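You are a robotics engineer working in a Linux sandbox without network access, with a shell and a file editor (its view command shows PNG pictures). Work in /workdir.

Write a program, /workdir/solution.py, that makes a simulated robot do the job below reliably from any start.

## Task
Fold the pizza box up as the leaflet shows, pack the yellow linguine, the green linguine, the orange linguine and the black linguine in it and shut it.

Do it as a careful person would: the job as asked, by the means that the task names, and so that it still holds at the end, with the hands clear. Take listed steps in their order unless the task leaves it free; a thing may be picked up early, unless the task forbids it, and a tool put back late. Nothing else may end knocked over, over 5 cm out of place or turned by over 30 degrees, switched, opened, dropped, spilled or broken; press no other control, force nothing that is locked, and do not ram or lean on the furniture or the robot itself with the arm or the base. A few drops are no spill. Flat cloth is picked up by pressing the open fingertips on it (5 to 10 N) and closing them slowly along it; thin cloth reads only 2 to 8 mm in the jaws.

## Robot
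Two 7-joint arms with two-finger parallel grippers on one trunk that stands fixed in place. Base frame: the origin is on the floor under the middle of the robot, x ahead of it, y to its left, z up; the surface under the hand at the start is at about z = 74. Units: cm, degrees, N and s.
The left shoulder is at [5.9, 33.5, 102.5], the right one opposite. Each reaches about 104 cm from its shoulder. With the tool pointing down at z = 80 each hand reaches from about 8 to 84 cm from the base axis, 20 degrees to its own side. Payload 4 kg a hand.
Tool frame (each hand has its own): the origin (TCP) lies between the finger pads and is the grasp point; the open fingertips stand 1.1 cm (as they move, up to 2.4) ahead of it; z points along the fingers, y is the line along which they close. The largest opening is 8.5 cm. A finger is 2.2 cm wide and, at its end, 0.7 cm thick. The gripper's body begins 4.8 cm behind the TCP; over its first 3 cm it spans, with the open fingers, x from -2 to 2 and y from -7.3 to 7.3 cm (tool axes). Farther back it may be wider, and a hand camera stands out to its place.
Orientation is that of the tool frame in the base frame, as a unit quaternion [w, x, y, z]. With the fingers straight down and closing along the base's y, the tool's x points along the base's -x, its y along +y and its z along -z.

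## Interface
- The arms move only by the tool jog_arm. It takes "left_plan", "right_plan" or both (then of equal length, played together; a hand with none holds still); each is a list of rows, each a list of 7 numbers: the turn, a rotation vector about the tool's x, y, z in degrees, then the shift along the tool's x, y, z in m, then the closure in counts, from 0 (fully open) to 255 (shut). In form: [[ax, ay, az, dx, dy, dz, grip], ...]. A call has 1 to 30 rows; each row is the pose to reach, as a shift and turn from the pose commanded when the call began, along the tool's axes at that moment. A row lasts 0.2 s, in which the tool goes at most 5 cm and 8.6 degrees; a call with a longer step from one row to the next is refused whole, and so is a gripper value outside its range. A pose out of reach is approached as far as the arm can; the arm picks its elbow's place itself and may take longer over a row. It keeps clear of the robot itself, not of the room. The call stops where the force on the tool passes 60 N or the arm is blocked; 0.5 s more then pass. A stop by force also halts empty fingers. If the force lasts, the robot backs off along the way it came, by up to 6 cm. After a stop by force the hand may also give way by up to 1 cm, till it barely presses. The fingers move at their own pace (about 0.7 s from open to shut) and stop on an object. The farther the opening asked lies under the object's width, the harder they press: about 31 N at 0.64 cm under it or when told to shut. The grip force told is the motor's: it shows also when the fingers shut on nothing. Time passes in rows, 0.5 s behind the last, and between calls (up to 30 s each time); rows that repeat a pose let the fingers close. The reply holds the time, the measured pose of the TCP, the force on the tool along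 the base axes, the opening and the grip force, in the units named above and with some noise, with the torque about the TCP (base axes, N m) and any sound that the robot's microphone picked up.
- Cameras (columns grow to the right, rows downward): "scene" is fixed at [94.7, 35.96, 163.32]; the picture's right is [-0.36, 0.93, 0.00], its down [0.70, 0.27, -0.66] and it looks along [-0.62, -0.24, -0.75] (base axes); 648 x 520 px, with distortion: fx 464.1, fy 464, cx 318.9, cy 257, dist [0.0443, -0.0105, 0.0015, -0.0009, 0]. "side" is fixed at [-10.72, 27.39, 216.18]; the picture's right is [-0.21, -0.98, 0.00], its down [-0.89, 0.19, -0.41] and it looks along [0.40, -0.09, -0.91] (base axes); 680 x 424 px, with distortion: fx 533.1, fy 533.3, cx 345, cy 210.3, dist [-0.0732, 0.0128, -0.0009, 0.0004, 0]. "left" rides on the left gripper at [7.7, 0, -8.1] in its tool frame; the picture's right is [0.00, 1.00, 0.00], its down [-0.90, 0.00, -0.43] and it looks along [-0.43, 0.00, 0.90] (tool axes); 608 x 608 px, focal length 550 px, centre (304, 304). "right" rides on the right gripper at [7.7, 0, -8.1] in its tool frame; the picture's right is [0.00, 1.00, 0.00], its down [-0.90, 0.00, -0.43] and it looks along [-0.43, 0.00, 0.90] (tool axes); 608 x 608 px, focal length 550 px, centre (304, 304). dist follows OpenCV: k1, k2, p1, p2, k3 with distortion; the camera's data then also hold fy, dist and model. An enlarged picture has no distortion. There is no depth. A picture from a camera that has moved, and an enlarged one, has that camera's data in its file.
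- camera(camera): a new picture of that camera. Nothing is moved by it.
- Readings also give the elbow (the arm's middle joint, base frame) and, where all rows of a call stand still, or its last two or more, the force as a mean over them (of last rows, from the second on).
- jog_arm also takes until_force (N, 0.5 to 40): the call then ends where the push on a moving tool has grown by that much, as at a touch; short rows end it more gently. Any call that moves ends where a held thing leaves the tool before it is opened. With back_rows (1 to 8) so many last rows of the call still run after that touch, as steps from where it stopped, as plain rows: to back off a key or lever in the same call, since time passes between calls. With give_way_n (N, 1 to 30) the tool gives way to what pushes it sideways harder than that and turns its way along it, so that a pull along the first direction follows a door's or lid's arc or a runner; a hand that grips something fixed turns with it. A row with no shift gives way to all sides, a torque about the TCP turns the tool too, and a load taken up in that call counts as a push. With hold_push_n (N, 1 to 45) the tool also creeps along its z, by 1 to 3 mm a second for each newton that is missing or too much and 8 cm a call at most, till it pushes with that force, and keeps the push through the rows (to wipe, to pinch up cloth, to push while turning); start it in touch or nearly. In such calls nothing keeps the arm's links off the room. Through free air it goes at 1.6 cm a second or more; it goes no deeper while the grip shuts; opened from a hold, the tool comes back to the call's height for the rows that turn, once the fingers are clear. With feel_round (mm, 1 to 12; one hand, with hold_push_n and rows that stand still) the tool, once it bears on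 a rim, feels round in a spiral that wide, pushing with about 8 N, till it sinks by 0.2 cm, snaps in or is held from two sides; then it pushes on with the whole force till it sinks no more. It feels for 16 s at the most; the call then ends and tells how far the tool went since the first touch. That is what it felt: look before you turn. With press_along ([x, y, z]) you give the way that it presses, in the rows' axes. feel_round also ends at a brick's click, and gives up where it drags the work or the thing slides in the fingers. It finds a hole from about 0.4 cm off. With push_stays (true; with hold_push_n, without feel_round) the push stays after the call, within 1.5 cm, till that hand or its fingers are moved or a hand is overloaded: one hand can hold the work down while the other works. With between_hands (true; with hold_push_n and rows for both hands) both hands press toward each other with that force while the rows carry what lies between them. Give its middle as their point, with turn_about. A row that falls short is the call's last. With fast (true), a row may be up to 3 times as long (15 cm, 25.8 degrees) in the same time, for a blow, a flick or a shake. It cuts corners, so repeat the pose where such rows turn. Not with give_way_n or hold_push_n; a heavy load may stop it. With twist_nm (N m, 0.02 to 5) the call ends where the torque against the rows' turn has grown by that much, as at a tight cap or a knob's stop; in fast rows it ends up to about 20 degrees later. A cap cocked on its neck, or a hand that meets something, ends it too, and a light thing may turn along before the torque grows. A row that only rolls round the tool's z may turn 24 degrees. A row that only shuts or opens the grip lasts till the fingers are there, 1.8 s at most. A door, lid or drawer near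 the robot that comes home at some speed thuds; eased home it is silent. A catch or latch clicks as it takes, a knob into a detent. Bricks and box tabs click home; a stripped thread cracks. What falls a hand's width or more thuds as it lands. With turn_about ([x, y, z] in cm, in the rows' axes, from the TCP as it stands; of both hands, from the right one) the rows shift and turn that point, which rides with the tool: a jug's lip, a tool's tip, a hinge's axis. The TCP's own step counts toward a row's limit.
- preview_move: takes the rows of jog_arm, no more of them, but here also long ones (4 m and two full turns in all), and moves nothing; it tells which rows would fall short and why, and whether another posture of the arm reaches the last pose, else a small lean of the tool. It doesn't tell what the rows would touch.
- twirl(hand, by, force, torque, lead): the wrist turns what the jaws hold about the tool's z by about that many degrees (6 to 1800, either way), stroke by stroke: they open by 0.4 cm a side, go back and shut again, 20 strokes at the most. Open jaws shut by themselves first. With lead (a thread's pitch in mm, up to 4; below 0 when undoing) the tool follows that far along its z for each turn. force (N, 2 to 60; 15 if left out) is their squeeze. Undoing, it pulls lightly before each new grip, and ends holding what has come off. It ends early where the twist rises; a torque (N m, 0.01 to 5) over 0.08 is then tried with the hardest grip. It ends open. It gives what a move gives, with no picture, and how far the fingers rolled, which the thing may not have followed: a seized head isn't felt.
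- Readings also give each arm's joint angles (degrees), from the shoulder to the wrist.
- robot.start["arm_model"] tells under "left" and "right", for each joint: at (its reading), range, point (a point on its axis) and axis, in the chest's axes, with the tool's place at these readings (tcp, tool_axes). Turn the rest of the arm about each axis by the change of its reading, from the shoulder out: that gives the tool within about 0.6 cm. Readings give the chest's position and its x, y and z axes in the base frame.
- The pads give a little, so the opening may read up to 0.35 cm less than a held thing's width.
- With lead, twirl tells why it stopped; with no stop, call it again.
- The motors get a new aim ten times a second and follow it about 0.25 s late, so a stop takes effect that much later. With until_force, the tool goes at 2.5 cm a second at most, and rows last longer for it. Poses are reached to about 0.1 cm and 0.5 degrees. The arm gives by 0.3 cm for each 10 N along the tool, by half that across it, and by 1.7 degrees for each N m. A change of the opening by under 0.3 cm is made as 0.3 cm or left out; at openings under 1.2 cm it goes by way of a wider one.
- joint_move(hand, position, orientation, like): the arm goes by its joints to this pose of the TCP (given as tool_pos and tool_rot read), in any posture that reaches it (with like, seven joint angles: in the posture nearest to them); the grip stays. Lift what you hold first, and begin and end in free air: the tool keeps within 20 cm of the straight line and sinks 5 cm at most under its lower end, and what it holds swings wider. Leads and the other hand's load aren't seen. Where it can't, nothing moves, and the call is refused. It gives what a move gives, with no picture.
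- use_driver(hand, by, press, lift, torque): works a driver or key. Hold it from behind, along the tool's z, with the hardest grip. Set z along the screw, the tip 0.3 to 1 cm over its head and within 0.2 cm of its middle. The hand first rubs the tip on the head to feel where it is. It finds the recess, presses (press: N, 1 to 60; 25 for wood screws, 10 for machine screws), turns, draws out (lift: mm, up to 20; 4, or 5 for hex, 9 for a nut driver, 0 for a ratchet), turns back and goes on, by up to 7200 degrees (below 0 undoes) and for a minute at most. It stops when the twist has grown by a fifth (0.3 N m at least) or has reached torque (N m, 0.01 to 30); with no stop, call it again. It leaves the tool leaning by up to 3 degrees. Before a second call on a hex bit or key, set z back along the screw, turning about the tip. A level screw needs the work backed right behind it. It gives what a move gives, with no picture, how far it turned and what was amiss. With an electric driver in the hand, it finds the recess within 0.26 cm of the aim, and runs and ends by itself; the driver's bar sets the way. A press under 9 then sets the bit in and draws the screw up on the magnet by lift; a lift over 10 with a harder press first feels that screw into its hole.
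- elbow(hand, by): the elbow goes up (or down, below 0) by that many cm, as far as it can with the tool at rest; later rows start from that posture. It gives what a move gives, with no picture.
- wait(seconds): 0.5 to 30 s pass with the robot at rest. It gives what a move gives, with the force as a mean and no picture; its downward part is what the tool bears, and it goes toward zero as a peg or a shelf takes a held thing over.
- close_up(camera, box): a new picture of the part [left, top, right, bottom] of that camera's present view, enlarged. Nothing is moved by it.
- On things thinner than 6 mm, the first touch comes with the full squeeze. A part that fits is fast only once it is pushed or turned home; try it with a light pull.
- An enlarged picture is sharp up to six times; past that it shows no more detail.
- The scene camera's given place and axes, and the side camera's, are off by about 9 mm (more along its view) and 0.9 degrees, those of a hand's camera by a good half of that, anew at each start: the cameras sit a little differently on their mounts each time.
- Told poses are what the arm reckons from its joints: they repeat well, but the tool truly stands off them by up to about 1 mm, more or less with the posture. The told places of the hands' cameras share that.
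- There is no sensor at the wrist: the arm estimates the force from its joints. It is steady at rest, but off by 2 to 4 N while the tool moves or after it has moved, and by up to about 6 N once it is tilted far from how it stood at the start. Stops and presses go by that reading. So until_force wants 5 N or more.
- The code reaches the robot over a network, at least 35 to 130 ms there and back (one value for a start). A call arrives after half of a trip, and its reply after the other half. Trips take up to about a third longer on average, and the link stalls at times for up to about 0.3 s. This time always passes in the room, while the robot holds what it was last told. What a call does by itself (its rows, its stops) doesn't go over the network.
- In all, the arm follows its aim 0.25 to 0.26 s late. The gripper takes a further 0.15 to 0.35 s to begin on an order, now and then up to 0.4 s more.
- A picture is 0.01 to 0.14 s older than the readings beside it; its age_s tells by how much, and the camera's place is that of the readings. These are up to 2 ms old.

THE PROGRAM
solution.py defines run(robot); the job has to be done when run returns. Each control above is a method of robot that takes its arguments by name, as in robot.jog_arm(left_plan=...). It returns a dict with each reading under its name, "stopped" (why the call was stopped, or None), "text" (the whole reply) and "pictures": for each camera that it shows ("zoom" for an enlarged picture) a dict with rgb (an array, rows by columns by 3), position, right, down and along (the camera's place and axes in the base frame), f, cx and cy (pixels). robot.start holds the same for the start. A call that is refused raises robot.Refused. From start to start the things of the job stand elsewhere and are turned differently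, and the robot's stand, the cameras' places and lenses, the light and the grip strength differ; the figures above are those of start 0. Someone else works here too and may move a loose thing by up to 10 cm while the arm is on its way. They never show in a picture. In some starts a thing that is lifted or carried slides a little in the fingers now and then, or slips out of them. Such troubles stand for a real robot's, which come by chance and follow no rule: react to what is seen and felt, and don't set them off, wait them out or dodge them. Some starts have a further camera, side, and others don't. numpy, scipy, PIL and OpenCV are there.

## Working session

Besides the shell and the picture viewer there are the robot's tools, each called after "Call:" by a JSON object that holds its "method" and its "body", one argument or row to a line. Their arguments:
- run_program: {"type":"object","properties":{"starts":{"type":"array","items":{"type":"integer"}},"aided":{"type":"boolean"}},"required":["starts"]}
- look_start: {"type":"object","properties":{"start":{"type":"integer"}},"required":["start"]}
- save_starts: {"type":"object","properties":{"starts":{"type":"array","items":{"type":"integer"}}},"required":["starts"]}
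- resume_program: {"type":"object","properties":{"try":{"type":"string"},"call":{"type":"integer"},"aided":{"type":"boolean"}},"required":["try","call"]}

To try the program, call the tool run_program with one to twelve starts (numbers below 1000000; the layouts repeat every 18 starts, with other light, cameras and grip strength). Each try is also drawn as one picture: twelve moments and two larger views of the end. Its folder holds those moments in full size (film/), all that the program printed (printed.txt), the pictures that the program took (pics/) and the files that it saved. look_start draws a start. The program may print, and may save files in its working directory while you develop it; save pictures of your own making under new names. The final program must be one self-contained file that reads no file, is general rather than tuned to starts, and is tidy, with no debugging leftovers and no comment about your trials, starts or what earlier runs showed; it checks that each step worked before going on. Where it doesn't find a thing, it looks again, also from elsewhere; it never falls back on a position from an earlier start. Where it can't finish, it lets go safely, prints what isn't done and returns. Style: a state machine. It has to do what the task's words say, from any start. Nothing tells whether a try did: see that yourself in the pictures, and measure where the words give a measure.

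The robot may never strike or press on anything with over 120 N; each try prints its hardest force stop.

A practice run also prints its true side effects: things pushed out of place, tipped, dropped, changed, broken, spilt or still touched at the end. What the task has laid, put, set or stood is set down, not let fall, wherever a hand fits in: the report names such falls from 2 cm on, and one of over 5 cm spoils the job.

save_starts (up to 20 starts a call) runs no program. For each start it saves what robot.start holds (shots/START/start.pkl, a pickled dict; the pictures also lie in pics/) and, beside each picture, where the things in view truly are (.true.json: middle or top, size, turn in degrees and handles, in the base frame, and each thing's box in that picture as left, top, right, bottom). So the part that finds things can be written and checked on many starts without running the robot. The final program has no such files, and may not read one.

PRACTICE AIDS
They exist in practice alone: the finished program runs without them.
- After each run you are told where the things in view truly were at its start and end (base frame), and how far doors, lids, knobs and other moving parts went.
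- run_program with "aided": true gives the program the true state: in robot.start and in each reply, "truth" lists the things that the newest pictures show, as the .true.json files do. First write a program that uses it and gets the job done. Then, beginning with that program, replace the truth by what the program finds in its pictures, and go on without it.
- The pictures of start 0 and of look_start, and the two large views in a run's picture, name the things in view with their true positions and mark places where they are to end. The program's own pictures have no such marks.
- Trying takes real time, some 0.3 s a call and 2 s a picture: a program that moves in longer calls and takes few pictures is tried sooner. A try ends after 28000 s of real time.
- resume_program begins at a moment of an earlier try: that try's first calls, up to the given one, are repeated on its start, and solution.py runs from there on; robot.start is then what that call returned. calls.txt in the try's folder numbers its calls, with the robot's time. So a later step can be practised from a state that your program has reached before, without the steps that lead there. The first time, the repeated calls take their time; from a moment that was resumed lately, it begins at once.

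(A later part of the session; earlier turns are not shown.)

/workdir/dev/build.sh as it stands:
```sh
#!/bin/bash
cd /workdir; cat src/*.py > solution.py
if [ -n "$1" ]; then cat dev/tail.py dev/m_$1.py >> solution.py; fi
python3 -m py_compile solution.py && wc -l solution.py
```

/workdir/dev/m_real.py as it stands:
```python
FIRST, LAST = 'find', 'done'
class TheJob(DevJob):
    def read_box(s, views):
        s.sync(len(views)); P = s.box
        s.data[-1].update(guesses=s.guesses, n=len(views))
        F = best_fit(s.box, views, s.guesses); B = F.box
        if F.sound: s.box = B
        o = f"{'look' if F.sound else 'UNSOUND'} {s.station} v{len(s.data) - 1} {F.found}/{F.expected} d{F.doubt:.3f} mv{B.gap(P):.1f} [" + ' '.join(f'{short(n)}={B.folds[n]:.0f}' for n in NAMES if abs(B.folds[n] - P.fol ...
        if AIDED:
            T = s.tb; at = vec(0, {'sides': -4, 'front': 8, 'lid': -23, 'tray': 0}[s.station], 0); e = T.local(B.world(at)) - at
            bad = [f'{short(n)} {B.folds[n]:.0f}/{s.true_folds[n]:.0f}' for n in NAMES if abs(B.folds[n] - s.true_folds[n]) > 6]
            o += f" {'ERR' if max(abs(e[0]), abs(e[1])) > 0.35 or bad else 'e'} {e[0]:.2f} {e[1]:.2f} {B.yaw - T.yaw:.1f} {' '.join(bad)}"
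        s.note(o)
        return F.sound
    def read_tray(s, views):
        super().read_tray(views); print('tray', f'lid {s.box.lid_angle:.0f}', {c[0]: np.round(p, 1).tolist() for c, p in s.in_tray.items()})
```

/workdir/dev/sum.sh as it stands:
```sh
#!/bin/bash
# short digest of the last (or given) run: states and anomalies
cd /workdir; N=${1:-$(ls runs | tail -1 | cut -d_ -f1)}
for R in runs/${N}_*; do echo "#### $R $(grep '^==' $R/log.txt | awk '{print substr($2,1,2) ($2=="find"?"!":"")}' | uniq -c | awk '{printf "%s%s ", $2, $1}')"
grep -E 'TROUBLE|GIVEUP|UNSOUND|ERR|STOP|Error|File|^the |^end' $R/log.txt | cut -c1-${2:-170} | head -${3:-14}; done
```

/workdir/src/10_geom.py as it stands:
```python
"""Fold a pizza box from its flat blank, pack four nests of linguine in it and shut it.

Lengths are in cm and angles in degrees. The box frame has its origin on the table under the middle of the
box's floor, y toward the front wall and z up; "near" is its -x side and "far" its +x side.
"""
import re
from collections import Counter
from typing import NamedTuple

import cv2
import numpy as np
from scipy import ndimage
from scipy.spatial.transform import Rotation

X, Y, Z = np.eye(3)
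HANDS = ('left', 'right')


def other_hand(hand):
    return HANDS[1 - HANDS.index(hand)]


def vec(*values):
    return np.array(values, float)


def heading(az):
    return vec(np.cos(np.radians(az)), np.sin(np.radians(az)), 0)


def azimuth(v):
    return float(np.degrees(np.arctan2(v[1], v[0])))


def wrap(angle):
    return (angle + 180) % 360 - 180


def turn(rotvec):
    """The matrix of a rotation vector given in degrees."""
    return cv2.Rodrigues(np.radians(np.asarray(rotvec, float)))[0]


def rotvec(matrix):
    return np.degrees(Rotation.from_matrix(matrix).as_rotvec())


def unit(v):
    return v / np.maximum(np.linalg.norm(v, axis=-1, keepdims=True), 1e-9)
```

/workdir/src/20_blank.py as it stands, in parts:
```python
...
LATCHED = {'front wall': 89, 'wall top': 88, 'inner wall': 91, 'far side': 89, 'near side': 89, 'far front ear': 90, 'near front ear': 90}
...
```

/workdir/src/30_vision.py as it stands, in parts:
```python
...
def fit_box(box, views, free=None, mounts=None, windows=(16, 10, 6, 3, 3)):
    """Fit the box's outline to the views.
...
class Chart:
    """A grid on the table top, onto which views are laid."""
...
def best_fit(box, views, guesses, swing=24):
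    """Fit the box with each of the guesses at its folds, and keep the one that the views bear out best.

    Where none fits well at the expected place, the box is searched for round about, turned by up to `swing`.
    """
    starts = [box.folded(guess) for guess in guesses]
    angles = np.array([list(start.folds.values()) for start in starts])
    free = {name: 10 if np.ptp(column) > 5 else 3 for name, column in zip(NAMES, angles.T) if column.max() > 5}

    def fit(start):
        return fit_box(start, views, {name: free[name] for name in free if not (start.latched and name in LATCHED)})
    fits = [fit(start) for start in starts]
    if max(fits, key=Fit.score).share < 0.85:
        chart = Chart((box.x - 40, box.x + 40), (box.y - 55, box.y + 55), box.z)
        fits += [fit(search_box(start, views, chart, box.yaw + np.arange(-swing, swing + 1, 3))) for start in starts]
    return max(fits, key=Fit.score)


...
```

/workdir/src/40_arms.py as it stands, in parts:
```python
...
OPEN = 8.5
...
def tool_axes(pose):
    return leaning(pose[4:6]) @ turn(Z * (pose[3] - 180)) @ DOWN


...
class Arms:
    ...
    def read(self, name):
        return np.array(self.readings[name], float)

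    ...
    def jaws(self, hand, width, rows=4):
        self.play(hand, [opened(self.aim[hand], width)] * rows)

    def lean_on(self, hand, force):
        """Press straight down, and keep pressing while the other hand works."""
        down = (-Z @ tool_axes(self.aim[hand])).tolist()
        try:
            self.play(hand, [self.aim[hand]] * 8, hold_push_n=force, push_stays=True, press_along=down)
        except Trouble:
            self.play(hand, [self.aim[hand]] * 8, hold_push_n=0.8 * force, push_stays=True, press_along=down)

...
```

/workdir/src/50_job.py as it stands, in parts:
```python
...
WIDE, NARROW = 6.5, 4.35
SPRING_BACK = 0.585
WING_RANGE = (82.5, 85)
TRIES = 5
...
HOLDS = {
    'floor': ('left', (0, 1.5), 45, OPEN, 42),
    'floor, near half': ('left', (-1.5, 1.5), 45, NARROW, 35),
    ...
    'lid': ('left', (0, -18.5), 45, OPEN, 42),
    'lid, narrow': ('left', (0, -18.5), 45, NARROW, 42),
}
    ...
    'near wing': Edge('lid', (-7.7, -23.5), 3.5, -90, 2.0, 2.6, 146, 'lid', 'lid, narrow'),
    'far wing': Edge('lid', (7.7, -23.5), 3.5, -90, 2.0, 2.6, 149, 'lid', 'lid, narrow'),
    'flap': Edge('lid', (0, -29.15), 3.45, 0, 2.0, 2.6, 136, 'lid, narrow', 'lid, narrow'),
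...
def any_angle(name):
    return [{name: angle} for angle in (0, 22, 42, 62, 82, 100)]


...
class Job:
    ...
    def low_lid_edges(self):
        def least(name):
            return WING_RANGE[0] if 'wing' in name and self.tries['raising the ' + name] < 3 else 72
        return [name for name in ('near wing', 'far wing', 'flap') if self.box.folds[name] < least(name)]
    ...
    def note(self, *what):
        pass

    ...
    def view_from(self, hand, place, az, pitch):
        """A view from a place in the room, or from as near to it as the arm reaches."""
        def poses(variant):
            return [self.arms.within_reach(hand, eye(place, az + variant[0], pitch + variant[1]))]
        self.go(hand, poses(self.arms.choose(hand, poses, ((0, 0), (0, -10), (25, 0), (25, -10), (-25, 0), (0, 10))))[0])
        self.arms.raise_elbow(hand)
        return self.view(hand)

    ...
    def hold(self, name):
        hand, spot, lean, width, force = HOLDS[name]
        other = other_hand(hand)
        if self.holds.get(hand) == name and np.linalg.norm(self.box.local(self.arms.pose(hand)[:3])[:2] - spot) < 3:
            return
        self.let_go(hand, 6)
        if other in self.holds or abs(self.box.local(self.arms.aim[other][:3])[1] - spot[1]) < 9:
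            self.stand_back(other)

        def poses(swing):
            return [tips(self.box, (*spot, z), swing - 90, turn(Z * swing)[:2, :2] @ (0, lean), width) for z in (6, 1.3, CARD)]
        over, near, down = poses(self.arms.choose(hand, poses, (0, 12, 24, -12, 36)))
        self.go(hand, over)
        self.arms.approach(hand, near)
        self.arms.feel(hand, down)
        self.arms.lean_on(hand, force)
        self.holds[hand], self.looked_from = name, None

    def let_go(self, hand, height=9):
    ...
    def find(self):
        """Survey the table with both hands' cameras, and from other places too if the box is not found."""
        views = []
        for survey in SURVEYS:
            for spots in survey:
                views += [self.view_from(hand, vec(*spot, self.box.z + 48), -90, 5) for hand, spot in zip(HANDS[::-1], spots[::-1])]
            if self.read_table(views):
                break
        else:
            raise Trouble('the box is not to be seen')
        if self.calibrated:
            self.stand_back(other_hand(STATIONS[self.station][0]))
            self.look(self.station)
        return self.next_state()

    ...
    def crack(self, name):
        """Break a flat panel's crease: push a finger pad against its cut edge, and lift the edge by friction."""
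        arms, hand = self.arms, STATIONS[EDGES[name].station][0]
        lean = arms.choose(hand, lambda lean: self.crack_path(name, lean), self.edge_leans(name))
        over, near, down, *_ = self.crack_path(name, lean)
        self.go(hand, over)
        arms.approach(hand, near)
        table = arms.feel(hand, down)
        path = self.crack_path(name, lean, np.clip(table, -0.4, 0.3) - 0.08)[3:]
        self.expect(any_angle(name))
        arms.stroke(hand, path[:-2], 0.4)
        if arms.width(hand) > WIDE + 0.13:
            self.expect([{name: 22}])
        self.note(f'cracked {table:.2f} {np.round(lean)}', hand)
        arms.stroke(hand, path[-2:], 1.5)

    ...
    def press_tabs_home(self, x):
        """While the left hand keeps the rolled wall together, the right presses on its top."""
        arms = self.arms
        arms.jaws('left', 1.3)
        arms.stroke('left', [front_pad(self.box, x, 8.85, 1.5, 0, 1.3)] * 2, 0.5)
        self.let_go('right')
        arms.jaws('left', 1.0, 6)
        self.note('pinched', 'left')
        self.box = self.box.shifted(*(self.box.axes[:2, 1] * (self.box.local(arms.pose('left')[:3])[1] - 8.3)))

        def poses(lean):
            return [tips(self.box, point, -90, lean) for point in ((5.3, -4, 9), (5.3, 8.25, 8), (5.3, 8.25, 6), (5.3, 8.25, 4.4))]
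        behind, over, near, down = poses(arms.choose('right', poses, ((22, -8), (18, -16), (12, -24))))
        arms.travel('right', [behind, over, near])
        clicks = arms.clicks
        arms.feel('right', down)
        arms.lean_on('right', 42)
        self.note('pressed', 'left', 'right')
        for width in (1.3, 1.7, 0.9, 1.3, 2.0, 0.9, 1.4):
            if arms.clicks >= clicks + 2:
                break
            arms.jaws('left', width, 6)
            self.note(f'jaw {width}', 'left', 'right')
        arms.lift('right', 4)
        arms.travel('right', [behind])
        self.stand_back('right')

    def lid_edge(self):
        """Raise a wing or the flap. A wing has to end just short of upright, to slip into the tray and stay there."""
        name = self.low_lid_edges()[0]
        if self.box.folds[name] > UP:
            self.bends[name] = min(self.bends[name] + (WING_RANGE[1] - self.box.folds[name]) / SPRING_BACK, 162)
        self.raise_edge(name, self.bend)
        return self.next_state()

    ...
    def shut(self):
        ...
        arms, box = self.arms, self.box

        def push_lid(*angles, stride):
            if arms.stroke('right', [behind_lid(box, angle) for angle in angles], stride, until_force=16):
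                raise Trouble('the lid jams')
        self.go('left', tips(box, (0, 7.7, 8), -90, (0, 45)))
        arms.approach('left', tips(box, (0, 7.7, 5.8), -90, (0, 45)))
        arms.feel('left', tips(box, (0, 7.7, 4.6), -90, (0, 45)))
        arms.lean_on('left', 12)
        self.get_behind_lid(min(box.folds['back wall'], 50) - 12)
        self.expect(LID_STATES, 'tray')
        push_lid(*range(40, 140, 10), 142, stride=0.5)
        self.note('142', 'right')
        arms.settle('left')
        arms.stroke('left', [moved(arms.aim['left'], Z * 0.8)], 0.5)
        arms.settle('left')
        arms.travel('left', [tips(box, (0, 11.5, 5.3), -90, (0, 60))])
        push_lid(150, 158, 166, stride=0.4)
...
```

View /workdir/m.jpg

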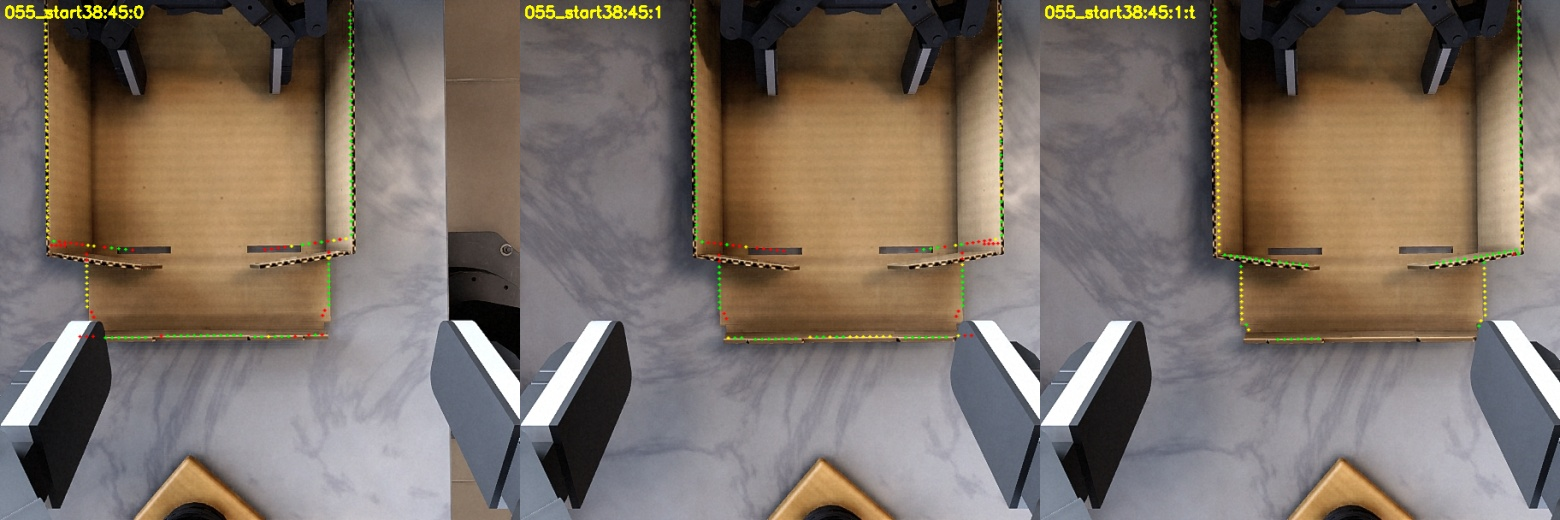

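```bash
cd /workdir && cat > dev/sub.py <<'E'
B='/workdir/src/20_blank.py'; V='/workdir/src/30_vision.py'; N='/workdir/src/35_nests.py'; J='/workdir/src/50_job.py'; A='/workdir/src/40_arms.py'; G='/workdir/src/10_geom.py'
def sub(path, old, new, n=1):
    s=open(path).read(); assert s.count(old)>=1, (path, old[:60]); assert n==0 or s.count(old)==n, (old[:60], s.count(old)); open(path,'w').write(s.replace(old,new))
E
PYTHONPATH=dev python3 - <<'E'
from sub import *
sub(V,"""    def fit(start):
        return fit_box(start, views, {name: free[name] for name in free if not (start.latched and name in LATCHED)})
    fits = [fit(start) for start in starts]
""","""    def fit(start, **options):
        return fit_box(start, views, {name: free[name] for name in free if not (start.latched and name in LATCHED)}, **options)
    fits = [fit(start) for start in starts]
""")
sub(V,"""        chart = Chart((box.x - 40""","""        fits += [fit(start, windows=(7, 5, 3, 3)) for start in starts]
        chart = Chart((box.x - 40""")
sub(J,"(0, 22, 42, 62, 82, 100)","(0, 22, 42, 62, 80, 90, 100)")
sub(A,'''        down = (-Z @ tool_axes(self.aim[hand])).tolist()
''','''        down = (-Z @ tool_axes(self.aim[hand])).tolist()
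        force = min(force, 34 * (87 / np.linalg.norm((self.aim[hand][:3] - self.shoulder[hand])[:2])) ** 2)
''')
sub(A,'"""Press straight down, and keep pressing while the other hand works."""','"""Press straight down, less hard with a stretched arm, and keep pressing while the other hand works."""')
sub(J,"        arms.lean_on('left', 12)\n","        arms.lean_on('left', 12)\n")
sub(J,"        self.arms.lean_on(hand, force)\n","        self.arms.lean_on(hand, force)\n        self.note('hold ' + name, hand)\n")
sub(J,"self.note(f'cracked {table:.2f} {np.round(lean)}', hand)","self.note(f'cracked {table:.2f} {np.round(lean)}', *HANDS)")
sub(J,"45, OPEN, 42),","45, OPEN, 40),",2)
sub(J,"45, NARROW, 42),","45, NARROW, 40),")
E
sed -i 's/(0, 22, 42, 62, 82, 100)/(0, 22, 42, 62, 80, 90, 100)/' dev/t_fit.py; OMP_NUM_THREADS=1 python3 dev/t_fit.py 055_start38 | cut -c1-120; dev/build.sh real
```

```text
## 055_start38 33 frac min/med [0.57 0.88] doubt [0.021 0.035] t 6.2
   45 inner_ 177/312 d0.026 e 0.11 -0.71 -0.4 mv 0.3 IW 83/91
   71 lid_ed 226/286 d0.032 e -0.08 -0.04 0.0 mv 0.2 F 26/30
   77 back_w 345/366 d0.018 e 0.05 -0.02 -0.2 mv 0.3 L 0/5
1639 solution.py
```

Call:
{"method": "run_program", "body": {
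  "starts": [37,39,40,42],
  "aided": true
}}

```text
start 37: the program ran to its end; ended at 1021 s after 665 calls; force stops 0; side effects: none; picture: runs/057_start37/film.png
truly, at the start (base frame, cm): pizza box middle [50.5, -24.3, 74.1], turned -173.0 degrees; linguine middle [41.1, 14.8, 76.5], turned -62.0 degrees; pizza box inside top [50.5, -24.5, 74.3], turned -173.0 degrees; linguine middle [45.2, 7.2, 76.5], turned 8.0 degrees; linguine middle [49.2, 19.1, 76.5], turned 78.0 degrees; linguine middle [53.3, 11.5, 76.5], turned 148.0 degrees; pasta nest board middle [47.2, 13.1, 74.5], turned 118.0 degrees; press piston middle [65.5, 32.5, 75.4], turned 90.0 degrees; thumb nut middle [73.5, 25.0, 77.3], turned 90.0 degrees; thumb nut middle [73.5, 31.0, 77.3], turned 90.0 degrees; pizza box right side middle [40.2, -25.6, 74.1], turned to 0.0 degrees (shut 90.0, open 0.0); pizza box front wall middle [49.1, -13.6, 74.1], turned to -0.0 degrees (shut 90.0, open 0.0); pizza box back wall middle [51.8, -35.1, 74.1], turned to -0.0 degrees (shut 90.0, open 0.0); pizza box left side middle [60.7, -23.1, 74.1], turned to 0.0 degrees (shut 90.0, open 0.0); pizza box wall top middle [48.8, -11.1, 74.1], turned to -0.0 degrees (shut 90.0, open 0.0); pizza box inner wall middle [48.5, -8.7, 74.1], turned to 0.0 degrees (shut 90.0, open 0.0)
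truly, at the end (base frame, cm): pizza box middle [50.2, -20.5, 74.1], turned 180.0 degrees; linguine middle [53.3, -24.1, 75.8], turned -77.0 degrees; pizza box inside top [50.2, -20.6, 74.3], turned 180.0 degrees; linguine middle [46.8, -24.0, 75.8], turned -30.0 degrees; linguine middle [53.5, -17.2, 75.8], turned 78.0 degrees; linguine middle [47.1, -17.3, 75.8], turned 148.0 degrees; pizza box lid middle [50.2, -21.0, 78.1], turned to 92.6 degrees (shut 90.0, open 0.0); pizza box wall top middle [50.2, -12.1, 78.5], turned to 81.3 degrees (shut 90.0, open 0.0); pizza box right lid wing middle [42.5, -20.7, 76.5], turned to 88.9 degrees (shut 90.0, open 0.0); pizza box right side middle [42.1, -20.4, 76.3], turned to 89.4 degrees (shut 90.0, open 0.0); pizza box right front ear middle [44.8, -12.1, 76.3], turned to 89.5 degrees (shut 90.0, open 0.0); pizza box inner wall middle [50.2, -12.5, 76.4], turned to 97.7 degrees (shut 90.0, open 0.0); pizza box lid flap middle [50.2, -12.8, 76.1], turned to 87.6 degrees (shut 90.0, open 0.0); pizza box front wall middle [50.2, -11.8, 76.3], turned to 89.4 degrees (shut 90.0, open 0.0); pizza box left front ear middle [55.7, -12.1, 76.3], turned to 89.5 degrees (shut 90.0, open 0.0); pizza box right back ear middle [44.5, -28.8, 76.3], turned to 89.5 degrees (shut 90.0, open 0.0)
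truly, parts that move: pizza box right side turns from 90 (shut) to 0 (open) degrees: 0 at the start, 0 to 135.7 on the way, 89.4 at the end; pizza box front wall turns from 90 (shut) to 0 (open) degrees: -0 at the start, -0.2 to 91.6 on the way, 89.4 at the end; pizza box back wall turns from 90 (shut) to 0 (open) degrees: -0 at the start, -0.9 to 40.6 on the way, 39.6 at the end; pizza box left side turns from 90 (shut) to 0 (open) degrees: 0 at the start, 0 to 135.5 on the way, 89.4 at the end; pizza box wall top turns from 90 (shut) to 0 (open) degrees: -0 at the start, -2 to 84.5 on the way, 81.3 at the end; pizza box inner wall turns from 90 (shut) to 0 (open) degrees: 0 at the start, 0 to 154.9 on the way, 97.7 at the end; pizza box right front ear turns from 90 (shut) to 0 (open) degrees: -0 at the start, -2.6 to 140.4 on the way, 89.5 at the end; pizza box right back ear turns from 90 (shut) to 0 (open) degrees: 0 at the start, -2.6 to 142.2 on the way, 89.5 at the end

start 39: the program ran to its end; ended at 964 s after 637 calls; force stops 0; side effects: none; picture: runs/057_start39/film.png
truly, at the start (base frame, cm): pizza box middle [51.9, -17.5, 74.1], turned 156.0 degrees; linguine middle [61.7, 11.6, 76.5], turned 80.0 degrees; pizza box inside top [51.8, -17.6, 74.3], turned 156.0 degrees; linguine middle [63.3, 20.1, 76.5], turned 150.0 degrees; linguine middle [52.7, 13.3, 76.5], turned -140.0 degrees; linguine middle [54.2, 21.7, 76.5], turned -70.0 degrees; pizza box right side middle [42.4, -13.3, 74.1], turned to 0.0 degrees (shut 90.0, open 0.0); pasta nest board middle [58.0, 16.7, 74.5], turned -100.0 degrees; pizza box right back ear middle [38.1, -23.1, 74.1], turned to 0.0 degrees (shut 90.0, open 0.0); press piston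 middle [65.5, 37.5, 75.4], turned 90.0 degrees; pizza box right front ear middle [46.9, -3.2, 74.1], turned to -0.0 degrees (shut 90.0, open 0.0); pizza box back wall middle [47.5, -27.4, 74.1], turned to -0.0 degrees (shut 90.0, open 0.0); thumb nut middle [73.5, 30.0, 77.3], turned 90.0 degrees; pizza box front wall middle [56.3, -7.6, 74.1], turned to -0.0 degrees (shut 90.0, open 0.0); thumb nut middle [73.5, 36.0, 77.3], turned 90.0 degrees; pizza box wall top middle [57.3, -5.3, 74.1], turned to -0.0 degrees (shut 90.0, open 0.0)
truly, at the end (base frame, cm): pizza box middle [50.6, -19.1, 74.1], turned 179.0 degrees; linguine middle [53.8, -22.7, 75.8], turned 89.0 degrees; pizza box inside top [50.6, -19.3, 74.3], turned 179.0 degrees; linguine middle [47.1, -22.6, 75.8], turned 131.0 degrees; linguine middle [53.9, -16.0, 75.8], turned -131.0 degrees; linguine middle [47.2, -15.9, 75.8], turned -71.0 degrees; pizza box lid middle [50.6, -19.5, 78.1], turned to 91.8 degrees (shut 90.0, open 0.0); pizza box wall top middle [50.7, -10.7, 78.5], turned to 78.6 degrees (shut 90.0, open 0.0); pizza box left lid wing middle [58.4, -19.4, 76.5], turned to 87.5 degrees (shut 90.0, open 0.0); pizza box left side middle [58.8, -19.2, 76.3], turned to 89.3 degrees (shut 90.0, open 0.0); pizza box left front ear middle [56.2, -10.8, 76.3], turned to 89.5 degrees (shut 90.0, open 0.0); pizza box inner wall middle [50.7, -11.1, 76.5], turned to 100.3 degrees (shut 90.0, open 0.0); pizza box lid flap middle [50.7, -11.4, 76.1], turned to 88.6 degrees (shut 90.0, open 0.0); pizza box front wall middle [50.7, -10.4, 76.3], turned to 89.4 degrees (shut 90.0, open 0.0); pizza box left back ear middle [56.2, -27.5, 76.3], turned to 90.0 degrees (shut 90.0, open 0.0); pizza box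 right front ear middle [45.2, -10.7, 76.3], turned to 89.5 degrees (shut 90.0, open 0.0)
truly, parts that move: pizza box right side turns from 90 (shut) to 0 (open) degrees: 0 at the start, 0 to 135.8 on the way, 89.3 at the end; pizza box right back ear turns from 90 (shut) to 0 (open) degrees: 0 at the start, -2.9 to 139.4 on the way, 90 at the end; pizza box right front ear turns from 90 (shut) to 0 (open) degrees: -0 at the start, -2.9 to 144.4 on the way, 89.5 at the end; pizza box back wall turns from 90 (shut) to 0 (open) degrees: -0 at the start, -1.3 to 40.4 on the way, 39.6 at the end; pizza box front wall turns from 90 (shut) to 0 (open) degrees: -0 at the start, -0.3 to 92.4 on the way, 89.4 at the end; pizza box wall top turns from 90 (shut) to 0 (open) degrees: -0 at the start, -3.1 to 81.3 on the way, 78.6 at the end; pizza box left side turns from 90 (shut) to 0 (open) degrees: 0 at the start, 0 to 134.6 on the way, 89.3 at the end; pizza box left back ear turns from 90 (shut) to 0 (open) degrees: 0 at the start, -0.8 to 144.7 on the way, 90 at the end

start 40: the program ran to its end; ended at 1021 s after 807 calls; force stops 0; side effects: none; picture: runs/057_start40/film.png
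truly, at the start (base frame, cm): pizza box middle [37.6, -21.1, 74.1], turned 163.0 degrees; linguine middle [46.2, 17.3, 76.5], turned -133.0 degrees; pizza box inside top [37.5, -21.3, 74.3], turned 163.0 degrees; linguine middle [40.4, 10.9, 76.5], turned -63.0 degrees; linguine middle [52.9, 11.1, 76.5], turned 7.0 degrees; linguine middle [47.1, 4.7, 76.5], turned 77.0 degrees; pizza box left side middle [47.4, -24.2, 74.1], turned to 0.0 degrees (shut 90.0, open 0.0); pizza box left front ear middle [50.7, -13.6, 74.1], turned to -0.0 degrees (shut 90.0, open 0.0); pizza box left back ear middle [44.2, -34.4, 74.1], turned to 0.0 degrees (shut 90.0, open 0.0); pizza box front wall middle [40.8, -10.8, 74.1], turned to -0.0 degrees (shut 90.0, open 0.0); pizza box wall top middle [41.5, -8.4, 74.1], turned to -0.0 degrees (shut 90.0, open 0.0); pizza box inner wall middle [42.2, -6.0, 74.1], turned to 0.0 degrees (shut 90.0, open 0.0); thumb nut middle [63.5, 25.0, 77.3], turned 90.0 degrees; pizza box back wall middle [34.4, -31.4, 74.1], turned to -0.0 degrees (shut 90.0, open 0.0); pizza box leaflet middle [73.2, -34.9, 87.3], turned -77.0 degrees; thumb nut middle [63.5, 31.0, 77.3], turned 90.0 degrees
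truly, at the end (base frame, cm): pizza box middle [41.5, -24.0, 74.1], turned -180.0 degrees; linguine middle [45.1, -27.5, 75.8], turned -92.0 degrees; pizza box inside top [41.5, -24.2, 74.3], turned -180.0 degrees; linguine middle [38.3, -27.6, 75.8], turned -63.0 degrees; linguine middle [44.7, -20.8, 75.8], turned 49.0 degrees; linguine middle [42.8, -6.8, 75.5], turned 85.0 degrees; pizza box wall top middle [41.5, -15.6, 78.5], turned to 86.6 degrees (shut 90.0, open 0.0); pizza box front wall middle [41.5, -15.3, 76.3], turned to 89.3 degrees (shut 90.0, open 0.0); pizza box inner wall middle [41.5, -16.0, 76.4], turned to 92.4 degrees (shut 90.0, open 0.0); pizza box right front ear middle [36.0, -15.7, 76.4], turned to 89.5 degrees (shut 90.0, open 0.0); pizza box left front ear middle [47.0, -15.6, 76.4], turned to 89.5 degrees (shut 90.0, open 0.0); pizza box right side middle [33.3, -24.0, 76.3], turned to 88.9 degrees (shut 90.0, open 0.0); pizza box left side middle [49.7, -24.0, 76.3], turned to 88.9 degrees (shut 90.0, open 0.0); pizza box left lid wing middle [49.4, -41.2, 83.7], turned to 84.3 degrees (shut 90.0, open 0.0); pizza box lid flap middle [41.6, -47.3, 89.3], turned to 74.4 degrees (shut 90.0, open 0.0); pizza box right back ear middle [35.8, -32.6, 76.3], turned to 83.9 degrees (shut 90.0, open 0.0)
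truly, parts that move: pizza box left side turns from 90 (shut) to 0 (open) degrees: 0 at the start, 0 to 135.3 on the way, 88.9 at the end; pizza box left front ear turns from 90 (shut) to 0 (open) degrees: -0 at the start, -2 to 142.5 on the way, 89.5 at the end; pizza box left back ear turns from 90 (shut) to 0 (open) degrees: 0 at the start, -2 to 139.2 on the way, 83.9 at the end; pizza box front wall turns from 90 (shut) to 0 (open) degrees: -0 at the start, -0.2 to 91.6 on the way, 89.3 at the end; pizza box wall top turns from 90 (shut) to 0 (open) degrees: -0 at the start, -0.8 to 92 on the way, 86.6 at the end; pizza box inner wall turns from 90 (shut) to 0 (open) degrees: 0 at the start, 0 to 154.9 on the way, 92.4 at the end; pizza box back wall turns from 90 (shut) to 0 (open) degrees: -0 at the start, -1.1 to 38.3 on the way, 37.4 at the end; pizza box left lid wing turns from 90 (shut) to 0 (open) degrees: 0 at the start, 0 to 145 on the way, 84.3 at the end

start 42: the program ran to its end; ended at 1106 s after 717 calls; force stops 0; side effects: none; picture: runs/057_start42/film.png
truly, at the start (base frame, cm): pizza box middle [56.4, -7.6, 74.1], turned 169.0 degrees; linguine middle [44.1, 29.0, 76.5], turned -50.0 degrees; pizza box inside top [56.4, -7.8, 74.3], turned 169.0 degrees; linguine middle [49.6, 22.4, 76.5], turned 20.0 degrees; linguine middle [51.2, 34.9, 76.5], turned 90.0 degrees; linguine middle [56.7, 28.3, 76.5], turned 160.0 degrees; pizza box back wall middle [54.4, -18.3, 74.1], turned to -0.0 degrees (shut 90.0, open 0.0); pizza box right side middle [46.3, -5.7, 74.1], turned to 0.0 degrees (shut 90.0, open 0.0); pizza box right back ear middle [44.3, -16.3, 74.1], turned to 0.0 degrees (shut 90.0, open 0.0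); pizza box left side middle [66.6, -9.5, 74.1], turned to 0.0 degrees (shut 90.0, open 0.0); pizza box front wall middle [58.4, 3.0, 74.1], turned to -0.0 degrees (shut 90.0, open 0.0); pizza box left back ear middle [64.5, -20.1, 74.1], turned to 0.0 degrees (shut 90.0, open 0.0); pizza box right front ear middle [48.3, 5.1, 74.1], turned to -0.0 degrees (shut 90.0, open 0.0); pizza box wall top middle [58.9, 5.5, 74.1], turned to -0.0 degrees (shut 90.0, open 0.0); pasta nest board middle [50.4, 28.6, 74.5], turned 130.0 degrees; pizza box lid middle [52.5, -28.4, 74.1], turned to 0.0 degrees (shut 90.0, open 0.0)
truly, at the end (base frame, cm): pizza box middle [46.7, -13.2, 74.1], turned -180.0 degrees; linguine middle [50.3, -16.5, 75.8], turned -79.0 degrees; pizza box inside top [46.7, -13.4, 74.3], turned -180.0 degrees; linguine middle [43.5, -16.8, 75.8], turned -9.0 degrees; linguine middle [50.0, -9.9, 75.8], turned 90.0 degrees; linguine middle [43.2, -10.0, 75.8], turned 161.0 degrees; pizza box lid middle [46.7, -13.7, 78.1], turned to 91.9 degrees (shut 90.0, open 0.0); pizza box wall top middle [46.7, -4.8, 78.4], turned to 91.5 degrees (shut 90.0, open 0.0); pizza box right lid wing middle [39.0, -13.5, 76.5], turned to 88.0 degrees (shut 90.0, open 0.0); pizza box right side middle [38.6, -13.2, 76.3], turned to 89.4 degrees (shut 90.0, open 0.0); pizza box right front ear middle [41.3, -4.9, 76.3], turned to 89.5 degrees (shut 90.0, open 0.0); pizza box inner wall middle [46.7, -5.2, 76.3], turned to 87.6 degrees (shut 90.0, open 0.0); pizza box lid flap middle [46.7, -5.6, 76.1], turned to 88.4 degrees (shut 90.0, open 0.0); pizza box front wall middle [46.7, -4.5, 76.3], turned to 89.3 degrees (shut 90.0, open 0.0); pizza box right back ear middle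 [41.0, -21.5, 76.3], turned to 89.8 degrees (shut 90.0, open 0.0); pizza box left front ear middle [52.2, -4.8, 76.3], turned to 89.5 degrees (shut 90.0, open 0.0)
truly, parts that move: pizza box back wall turns from 90 (shut) to 0 (open) degrees: -0 at the start, -1.9 to 40.7 on the way, 39.7 at the end; pizza box right side turns from 90 (shut) to 0 (open) degrees: 0 at the start, 0 to 134.9 on the way, 89.4 at the end; pizza box right back ear turns from 90 (shut) to 0 (open) degrees: 0 at the start, -1.3 to 144.5 on the way, 89.8 at the end; pizza box left side turns from 90 (shut) to 0 (open) degrees: 0 at the start, 0 to 135.1 on the way, 89.3 at the end; pizza box front wall turns from 90 (shut) to 0 (open) degrees: -0 at the start, -0.2 to 92.2 on the way, 89.3 at the end; pizza box left back ear turns from 90 (shut) to 0 (open) degrees: 0 at the start, -1.7 to 144.5 on the way, 89.8 at the end; pizza box right front ear turns from 90 (shut) to 0 (open) degrees: -0 at the start, -1.3 to 140.6 on the way, 89.5 at the end; pizza box wall top turns from 90 (shut) to 0 (open) degrees: -0 at the start, -0 to 94.3 on the way, 91.5 at the end
```

```bash
cd /workdir; dev/sum.sh
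```

```text
#### runs/057_start37 fi!1 ca1 si1 pl1 si1 ea4 in1 fr1 li5 ba1 pa5 sh1 fi1 
look lid v61 239/305 d0.035 mv0.5 [FWg=24] ERR -0.08 -0.07 0.2 IW 91/97 #430 t=632 FWg=29
look lid v63 261/303 d0.031 mv0.3 [] ERR -0.08 -0.06 0.1 WT 88/82 IW 91/97 #445 t=650 
look lid v65 206/284 d0.030 mv0.1 [FWg=82] ERR -0.16 -0.10 -0.1 WT 88/82 IW 91/97 #458 t=673 FWg=83
look lid v67 242/275 d0.030 mv0.1 [FWg=89] ERR -0.08 -0.08 -0.0 WT 88/82 IW 91/97 #471 t=700 FWg=89
look lid v69 235/273 d0.030 mv0.1 [F=27] ERR -0.08 0.05 0.1 WT 88/82 IW 91/97 #484 t=722 F=32
look lid v71 197/236 d0.034 mv0.2 [F=79] ERR -0.08 0.06 0.4 WT 88/82 IW 91/97 #497 t=749 F=80
look lid v73 185/237 d0.031 mv0.3 [] ERR -0.19 -0.05 -0.1 WT 88/82 IW 91/97 #512 t=770 
look tray v75 310/362 d0.019 mv0.4 [FBE=84 BW=38] ERR -0.08 -0.09 -0.3 WT 88/82 IW 91/98 #537 t=825 FBE=84 BW=40
look tray v81 309/358 d0.019 mv0.1 [] ERR 0.02 -0.07 -0.3 WT 88/82 IW 91/98 #562 t=858 
look tray v89 308/358 d0.019 mv0.0 [] ERR 0.04 -0.08 0.1 WT 88/82 IW 91/98 #593 t=893 
look tray v94 279/358 d0.020 mv0.1 [] ERR -0.08 -0.12 -0.3 WT 88/81 IW 91/98 #615 t=920 
look tray v99 315/357 d0.018 mv0.2 [] ERR 0.09 -0.12 -0.2 WT 88/81 IW 91/98 #637 t=948 
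look tray v101 297/306 d0.022 mv0.1 [BW=91 L=91] ERR -0.01 -0.15 -0.4 WT 88/81 IW 91/98 BW 91/40 F 78/88 #665 t=1021 FBE=90 NBE=90
the box is folded up, packed and shut
#### runs/057_start39 fi!1 ca1 si1 pl1 si1 ea4 in1 fr1 li3 ba1 pa5 sh1 fi1 
look front v47 225/228 d0.022 mv0.3 [FS=89 NS=89 FFE=90 NFE=90 FW=89 WT=88 IW=91] ERR 0.04 -0.04 -0.1 WT 88/79 IW 91/100 #327 t=484 WT=79
look lid v49 264/326 d0.032 mv0.6 [] ERR 0.09 -0.15 0.1 WT 88/79 IW 91/100 #339 t=499 
look lid v51 245/312 d0.033 mv1.2 [NWg=18] ERR 0.10 -0.13 -0.1 WT 88/79 IW 91/100 #352 t=518 NWg=19
look lid v53 279/320 d0.028 mv0.3 [] ERR 0.07 -0.14 -0.0 WT 88/79 IW 91/100 #367 t=538 
look lid v55 269/308 d0.029 mv0.1 [NWg=85] ERR 0.08 -0.13 0.1 WT 88/79 IW 91/100 #380 t=562 NWg=86
look lid v57 238/306 d0.037 mv0.3 [] ERR 0.11 -0.15 0.1 WT 88/79 IW 91/100 #396 t=583 
look lid v59 241/307 d0.034 mv0.4 [FWg=24] ERR 0.07 -0.12 0.3 WT 88/79 IW 91/100 #409 t=602 FWg=28
look lid v61 257/294 d0.029 mv0.3 [] ERR 0.12 -0.11 0.1 WT 88/79 IW 91/100 #425 t=621 
look lid v63 246/287 d0.031 mv0.1 [FWg=83] ERR 0.09 -0.11 0.0 WT 88/79 IW 91/100 #440 t=647 FWg=82
look lid v65 240/285 d0.030 mv0.1 [F=27] ERR 0.12 -0.01 0.0 WT 88/79 IW 91/100 #455 t=670 F=31
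look lid v67 204/248 d0.034 mv0.2 [F=79] ERR 0.12 -0.15 0.1 WT 88/79 IW 91/100 #469 t=698 F=80
look lid v69 230/252 d0.031 mv0.2 [] ERR 0.16 -0.14 0.2 WT 88/79 IW 91/100 #484 t=718 
look tray v71 312/360 d0.018 mv0.1 [NBE=84 BW=39] ERR 0.00 -0.23 -0.2 WT 88/79 IW 91/100 #509 t=771 NBE=84 BW=40
look tray v77 303/359 d0.018 mv0.0 [] ERR 0.02 -0.25 -0.2 WT 88/79 IW 91/100 #534 t=802 
#### runs/057_start40 fi!1 ca1 si1 pl1 si1 ea4 in1 fr1 li1 pl1 li3 ba1 pa4 re1 fi!1 re1 fi!1 re1 fi!1 re1 fi!1 re1 fi!1 re1 fi!1 re1 fi!1 re1 fi!1 re1 fi!1 re1 fi!1 re1 fi!1 re1 fi!1 re1 fi!1 re1 fi!1 re1 fi!1 re1 fi1 
look lid v65 223/295 d0.036 mv0.4 [FWg=21] ERR -0.12 -0.27 0.2 FWg 21/28 #467 t=683 FWg=28
look lid v71 228/273 d0.031 mv0.1 [F=25] ERR -0.07 -0.13 0.0 F 25/31 #515 t=754 F=31
  STOP stopped in row 10 (left hand): the held thing left the tool; the commanded pose is now the measured one
TROUBLE stopped in row 10 (left hand): the held thing left the tool; the commanded pose is now the measured one ['pack', 'stroke', 'play']
TROUBLE a pose was out of reach ['find', 'view_from', 'go', 'travel', 'play']
TROUBLE a pose was out of reach ['find', 'view_from', 'go', 'travel', 'play']
TROUBLE a pose was out of reach ['find', 'view_from', 'go', 'travel', 'play']
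TROUBLE a pose was out of reach ['find', 'view_from', 'go', 'travel', 'play']
TROUBLE a pose was out of reach ['find', 'view_from', 'go', 'travel', 'play']
TROUBLE a pose was out of reach ['find', 'view_from', 'go', 'travel', 'play']
TROUBLE a pose was out of reach ['find', 'view_from', 'go', 'travel', 'play']
TROUBLE a pose was out of reach ['find', 'view_from', 'go', 'travel', 'play']
TROUBLE a pose was out of reach ['find', 'view_from', 'go', 'travel', 'play']
TROUBLE a pose was out of reach ['find', 'view_from', 'go', 'travel', 'play']
#### runs/057_start42 fi!1 ca1 si1 pl1 si1 ea4 in1 fr2 pl1 li4 ba1 pa4 sh1 fi1 
look front v45 264/334 d0.021 mv0.1 [IW=100] ERR 0.10 0.17 0.4 IW 100/91 #283 t=416 IW=91
look front v47 222/245 d0.024 mv2.7 [FS=83 NS=84 FFE=81 FW=53 WT=19 IW=88] ERR 0.05 -0.39 0.6 WT 19/35 IW 88/80 #326 t=492 FS=84 NS=84 FFE=83 NFE=83 FW=55 WT=35 IW=80
look front v49 247/276 d0.021 mv0.1 [] ERR 0.10 -0.40 0.5 WT 20/35 IW 88/80 #338 t=511 
look lid v73 222/280 d0.032 mv0.2 [F=26] ERR 0.02 0.37 -0.1 F 26/34 #540 t=811 F=34
look lid v75 186/243 d0.036 mv0.3 [F=73] ERR -0.03 0.77 -0.1 F 73/81 #555 t=839 F=81
look lid v77 215/246 d0.031 mv0.1 [F=77] ERR -0.00 0.48 0.0  #572 t=861 
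look tray v102 248/306 d0.025 mv0.1 [BW=92 L=91] ERR 0.09 -0.21 0.3 BW 92/40 F 77/88 #717 t=1106 FBE=90 NBE=90
the box is folded up, packed and shut
end #717 t=1106 FS=89 NS=89 FFE=90 NFE=90 FBE=90 NBE=90 FW=89 WT=92 IW=88 BW=40 L=92 FWg=88 NWg=88 F=88
```

```bash
cd /workdir && for s in 37 39 42; do sed -n '/== front_wall/,/== lid_edge/p' runs/057_start$s/log.txt | grep -v "^look\|^==" | head -24 | cut -c1-150; echo; done; grep -A14 "held thing left" runs/057_start40/log.txt | head -16 | cut -c1-250; grep -hE "^(yellow|green|orange|black|gripped|low|tray)" runs/057_start3[79]/log.txt | cut -c1-120 | head -30
```

```text
raised #298 t=441 FFE=91 NFE=90 FW=85 IW=86 |l [-3.5,6.2,5.7] F[-1,4,-2] w6.57 f2
rolled #306 t=454 FS=86 NS=86 FW=90 WT=27 IW=127 |l [-3.3,7.9,2.6] F[-3,-1,24] w1.68 f37
pinched #311 t=463 WT=48 IW=122 |l [-3.2,8.1,2.2] F[0,3,12] w1.2 f8
  TXT heard: click, click
pressed #316 t=471 FS=89 NS=89 WT=84 IW=96 |l [-3.4,8.5,1.5] F[4,1,-1] w0.97 f41 |r [5.3,8.2,4.6] F[-11,-7,40] w0.0 f30

raised #293 t=432 FFE=92 NFE=91 FW=86 IW=85 |l [-3.5,6.3,5.7] F[0,3,-3] w6.57 f2
rolled #302 t=446 FS=86 NS=86 FFE=90 FW=91 WT=32 IW=126 |l [-3.3,8.1,2.7] F[-5,3,28] w1.53 f24
pinched #307 t=455 WT=50 IW=123 |l [-3.2,8.3,2.0] F[-1,2,9] w1.16 f10
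  TXT heard: click, click
pressed #312 t=464 WT=81 IW=99 |l [-3.4,8.2,1.5] F[2,2,1] w0.99 f8 |r [5.5,8.3,4.7] F[-5,-8,36] w0.0 f34

raised #286 t=432 FFE=93 NFE=88 FW=84 IW=85 |l [-3.4,6.3,5.8] F[1,4,2] w6.64 f2
rolled #294 t=445 FS=87 NS=87 FFE=90 NFE=90 FW=90 WT=44 IW=124 |l [-3.3,8.0,1.7] F[-1,-3,11] w1.43 f15
pinched #299 t=452 WT=47 |l [-3.4,8.1,1.6] F[-1,0,4] w1.32 f6
pressed #304 t=460 WT=70 IW=109 BW=-2 |l [-3.4,8.6,1.5] F[0,1,1] w1.08 f1 |r [5.5,8.4,4.8] F[-7,-6,38] w0.0 f16
jaw 1.3 #305 t=462  |l [-3.4,8.5,1.6] F[0,1,1] w1.41 f2 |r [5.5,8.5,4.8] F[-7,-6,42] w0.0 f16
jaw 1.7 #306 t=464  |l [-3.4,8.5,1.6] F[0,-1,2] w1.72 f0 |r [5.6,8.6,4.8] F[-6,-4,40] w0.0 f16
jaw 0.9 #307 t=466  |l [-3.4,8.6,1.5] F[0,2,2] w1.08 f4 |r [5.6,8.4,4.8] F[-7,-6,41] w0.0 f15
jaw 1.3 #308 t=468  |l [-3.4,8.6,1.6] F[-1,1,1] w1.32 f0 |r [5.7,8.5,4.8] F[-6,-4,40] w0.0 f16
jaw 2.0 #309 t=470  |l [-3.4,8.4,1.6] F[0,0,1] w2.05 f0 |r [5.7,8.6,4.8] F[-5,-4,40] w0.0 f16
jaw 0.9 #310 t=472  |l [-3.5,8.6,1.6] F[-1,3,1] w1.03 f4 |r [5.7,8.5,4.8] F[-5,-5,40] w0.0 f16
jaw 1.4 #311 t=474  |l [-3.4,8.5,1.5] F[-1,0,1] w1.41 f0 |r [5.7,8.6,4.8] F[-5,-4,40] w0.0 f16
hold floor, from behind #331 t=508  |r [0.0,-2.9,0.7] F[-6,-2,39] w8.56 f0
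raised #341 t=521 FS=81 NS=81 FFE=94 NFE=94 FW=91 WT=32 IW=76 |l [-3.5,6.4,5.8] F[-1,5,-1] w6.64 f3
rolled #349 t=534 FS=88 NS=88 FFE=90 NFE=90 WT=58 IW=121 |l [-3.3,8.8,1.4] F[-1,7,10] w0.97 f10
pinched #354 t=543 WT=54 |l [-3.5,8.3,1.4] F[-1,0,0] w1.17 f4
pressed #359 t=551 WT=70 IW=108 BW=-2 |l [-3.5,8.4,1.5] F[2,2,0] w1.08 f2 |r [5.3,8.4,4.8] F[-10,-5,42] w0.0 f16
jaw 1.3 #360 t=553  |l [-3.6,8.4,1.5] F[0,1,0] w1.41 f1 |r [5.4,8.5,4.8] F[-9,-4,42] w0.0 f16
jaw 1.7 #361 t=555  |l [-3.5,8.4,1.5] F[0,0,0] w1.67 f0 |r [5.5,8.6,4.8] F[-7,-3,41] w0.0 f16
  TXT heard: click, click
jaw 0.9 #363 t=558 FS=90 NS=90 WT=94 IW=86 |l [-3.5,8.4,1.4] F[0,3,-2] w0.99 f2 |r [5.5,8.3,4.5] F[-7,-5,41] w0.0 f21
slid #384 t=590  |r [-8.1,0.0,2.0] F[1,-2,-2] w0.29 f21

  STOP stopped in row 10 (left hand): the held thing left the tool; the commanded pose is now the measured one
TROUBLE stopped in row 10 (left hand): the held thing left the tool; the commanded pose is now the measured one ['pack', 'stroke', 'play']
at #656 t=966  |l [-0.5,11.5,6.0] F[0,-3,-1] w4.79 f0 |r [-0.0,-35.1,20.6] F[0,2,-1] w0.0 f34
   J [ 70.  52.  35.  76. -30.  62.  14.] [-62.  41. -21.  72.  -8.  90. 134.]
== recover #656 [ 41.5 -24.1   0.2]
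== find #658 [ 41.5 -24.1   0.2]
  PREV right hand would fall short: (row 23: the arm would meet the other arm; short by 0.4 cm and 2.0 degrees; no clear posture reaches the last pose from h
  PREV right hand would fall short: (row 22: the arm would meet the other arm; short by 1.6 cm and 8.0 degrees; no clear posture reaches the last pose from h
  PREV right hand would fall short: (row 20: the arm would meet the other arm; short by 1.8 cm and 7.0 degrees; no clear posture reaches the last pose from h
  PREV right hand would fall short: (row 18: the arm would meet the other arm; short by 0.3 cm and 1.0 degrees; no clear posture reaches the last pose from h
  TXT left hand out of reach, approached as far as the arm can: row 2 (row 2: the arm would meet the other arm; short by 2.7 cm and 0.0 degrees)
TROUBLE a pose was out of reach ['find', 'view_from', 'go', 'travel', 'play']
at #668 t=979  |l [-0.3,12.1,25.7] F[3,12,-12] w4.79 f0 |r [6.1,-0.8,37.4] F[-6,-12,11] w8.5 f1
   J [ 67.  41.  37.  58. -25.  89.   7.] [  25.   25.    8.   62.   10.  106. -130.]
== recover #668 [ 41.5 -24.1   0.2]
== find #668 [ 41.5 -24.1   0.2]
tray lid 38 {}
yellow [41.1 14.8 75. ] [-0.  0.  0.] #549 t=836 
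gripped #551 t=841  |l [-9.0,35.3,1.7] F[1,0,0] w5.12 f13
low #553 t=850  |l [3.2,-3.5,1.2] F[-1,1,0] w5.12 f13
tray lid 39 {'y': [2.9, -3.6, 0.3]}
green [45.2  7.2 75. ] [-1.2  4.4  0. ] #571 t=865 
green [43.4 13.8 75. ] [-0.1  0.1  0. ] #580 t=874 
gripped #582 t=879  |l [-6.7,34.3,1.6] F[0,1,3] w5.04 f6
low #584 t=886  |l [-3.3,-3.6,1.2] F[1,-1,1] w5.04 f6
tray lid 39 {'y': [3.1, -3.5, 0.3], 'g': [-3.4, -3.3, 0.3]}
orange [49.3 19.1 75. ] [-0.   0.1  0. ] #602 t=901 
gripped #604 t=906  |l [-0.8,39.6,1.6] F[-2,1,2] w5.04 f9
low #606 t=913  |l [3.4,3.2,1.0] F[-1,0,1] w5.04 f9
tray lid 39 {'y': [3.1, -3.6, 0.3], 'o': [3.4, 3.2, 0.3], 'g': [-3.3, -3.3, 0.3]}
black [53.3 11.5 75. ] [0.1 0.1 0. ] #624 t=928 
gripped #626 t=933  |l [3.2,32.2,1.5] F[-1,0,1] w5.17 f14
low #628 t=940  |l [-3.1,3.3,0.9] F[-1,1,1] w5.17 f14
tray lid 40 {'o': [3.2, 3.3, 0.3], 'y': [3.0, -3.6, 0.3], 'b': [-3.3, 3.2, 0.3], 'g': [-3.5, -3.3, 0.3]}
tray lid 182 {'o': [3.2, 3.3, 0.3], 'y': [3.0, -3.6, 0.3], 'b': [-3.3, 3.2, 0.3], 'g': [-3.5, -3.3, 0.3]}
tray lid 39 {}
yellow [61.8 11.6 75. ] [ 0.1 -0.   0. ] #521 t=782 
gripped #523 t=788  |l [11.0,31.0,1.7] F[0,-1,0] w5.08 f13
low #525 t=795  |l [3.5,-3.5,1.0] F[1,0,2] w5.08 f14
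tray lid 39 {'y': [3.4, -3.4, 0.3]}
green [63.3 20.1 75. ] [-1.8 -2.8  0. ] #543 t=811 
green [60.9 16.5 75. ] [0.1 0.  0. ] #552 t=818 
gripped #554 t=823  |l [10.0,36.0,1.6] F[0,-2,1] w5.08 f11
low #556 t=831  |l [-3.3,-3.4,1.0] F[1,-1,2] w5.08 f12
tray lid 40 {'y': [3.4, -3.4, 0.3], 'g': [-3.3, -3.3, 0.3]}
orange [52.7 13.3 75. ] [-0.1  0.2  0. ] #574 t=846 
```

```bash
cd /workdir && PYTHONPATH=dev python3 - <<'E'
from sub import *
sub(J,"""                views += [self.view_from(hand, vec(*spot, self.box.z + 48), -90, 5) for hand, spot in zip(HANDS[::-1], spots[::-1])]
""","""                order = list(zip(HANDS, spots))
                if sum(self.arms.aim[hand][1] - spot[1] for hand, spot in order) > 0:
                    order.reverse()
                views += [self.view_from(hand, vec(*spot, self.box.z + 48), -90, 5) for hand, spot in order]
""")
sub(J,"arms.jaws('left', 1.0, 6)","arms.jaws('left', 0.7, 6)")
sub(J,"""        for width in (1.3, 1.7, 0.9, 1.3, 2.0, 0.9, 1.4):
            if arms.clicks >= clicks + 2:
                break
            arms.jaws('left', width, 6)
            self.note(f'jaw {width}', 'left', 'right')
""","""        for squeeze in (0.7, 0.3, 0.6, 0.0):
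            arms.jaws('left', squeeze, 6)
            self.note(f'jaw {squeeze}', 'left', 'right')
            arms.jaws('left', 1.3, 8)
            self.note(f'jaw eased', 'left', 'right')
            if arms.clicks >= clicks + 2:
                break
""")
sub(J,"2.0, 2.6, 149,","2.0, 2.6, 151,")
sub(J,"WING_RANGE = (82.5, 85)","WING_RANGE = (82, 84)")
sub(J,"(WING_RANGE[1] - self.box.folds[name]) / SPRING_BACK, 162)","(WING_RANGE[0] - self.box.folds[name]) / SPRING_BACK, 162)")
sub(J,"WING_RANGE = (82, 84)","WING_UP = 82"); sub(J,"WING_RANGE[0]","WING_UP",2)
sub('/workdir/dev/m_real.py',"if abs(B.folds[n] - s.true_folds[n]) > 6]","if abs(B.folds[n] - s.true_folds[n]) > (6 if s.true_folds[n] > 60 else 12) and not (B.latched and s.true_folds['front wall'] > 85 and n in LATCHED) and not (B.lid_angle > 170 and n in ('back wall', 'flap'))]")
sub('/workdir/dev/m_real.py',"> 0.35 or bad","> 0.45 or bad")
E
dev/build.sh real
```

```text
1644 solution.py
```

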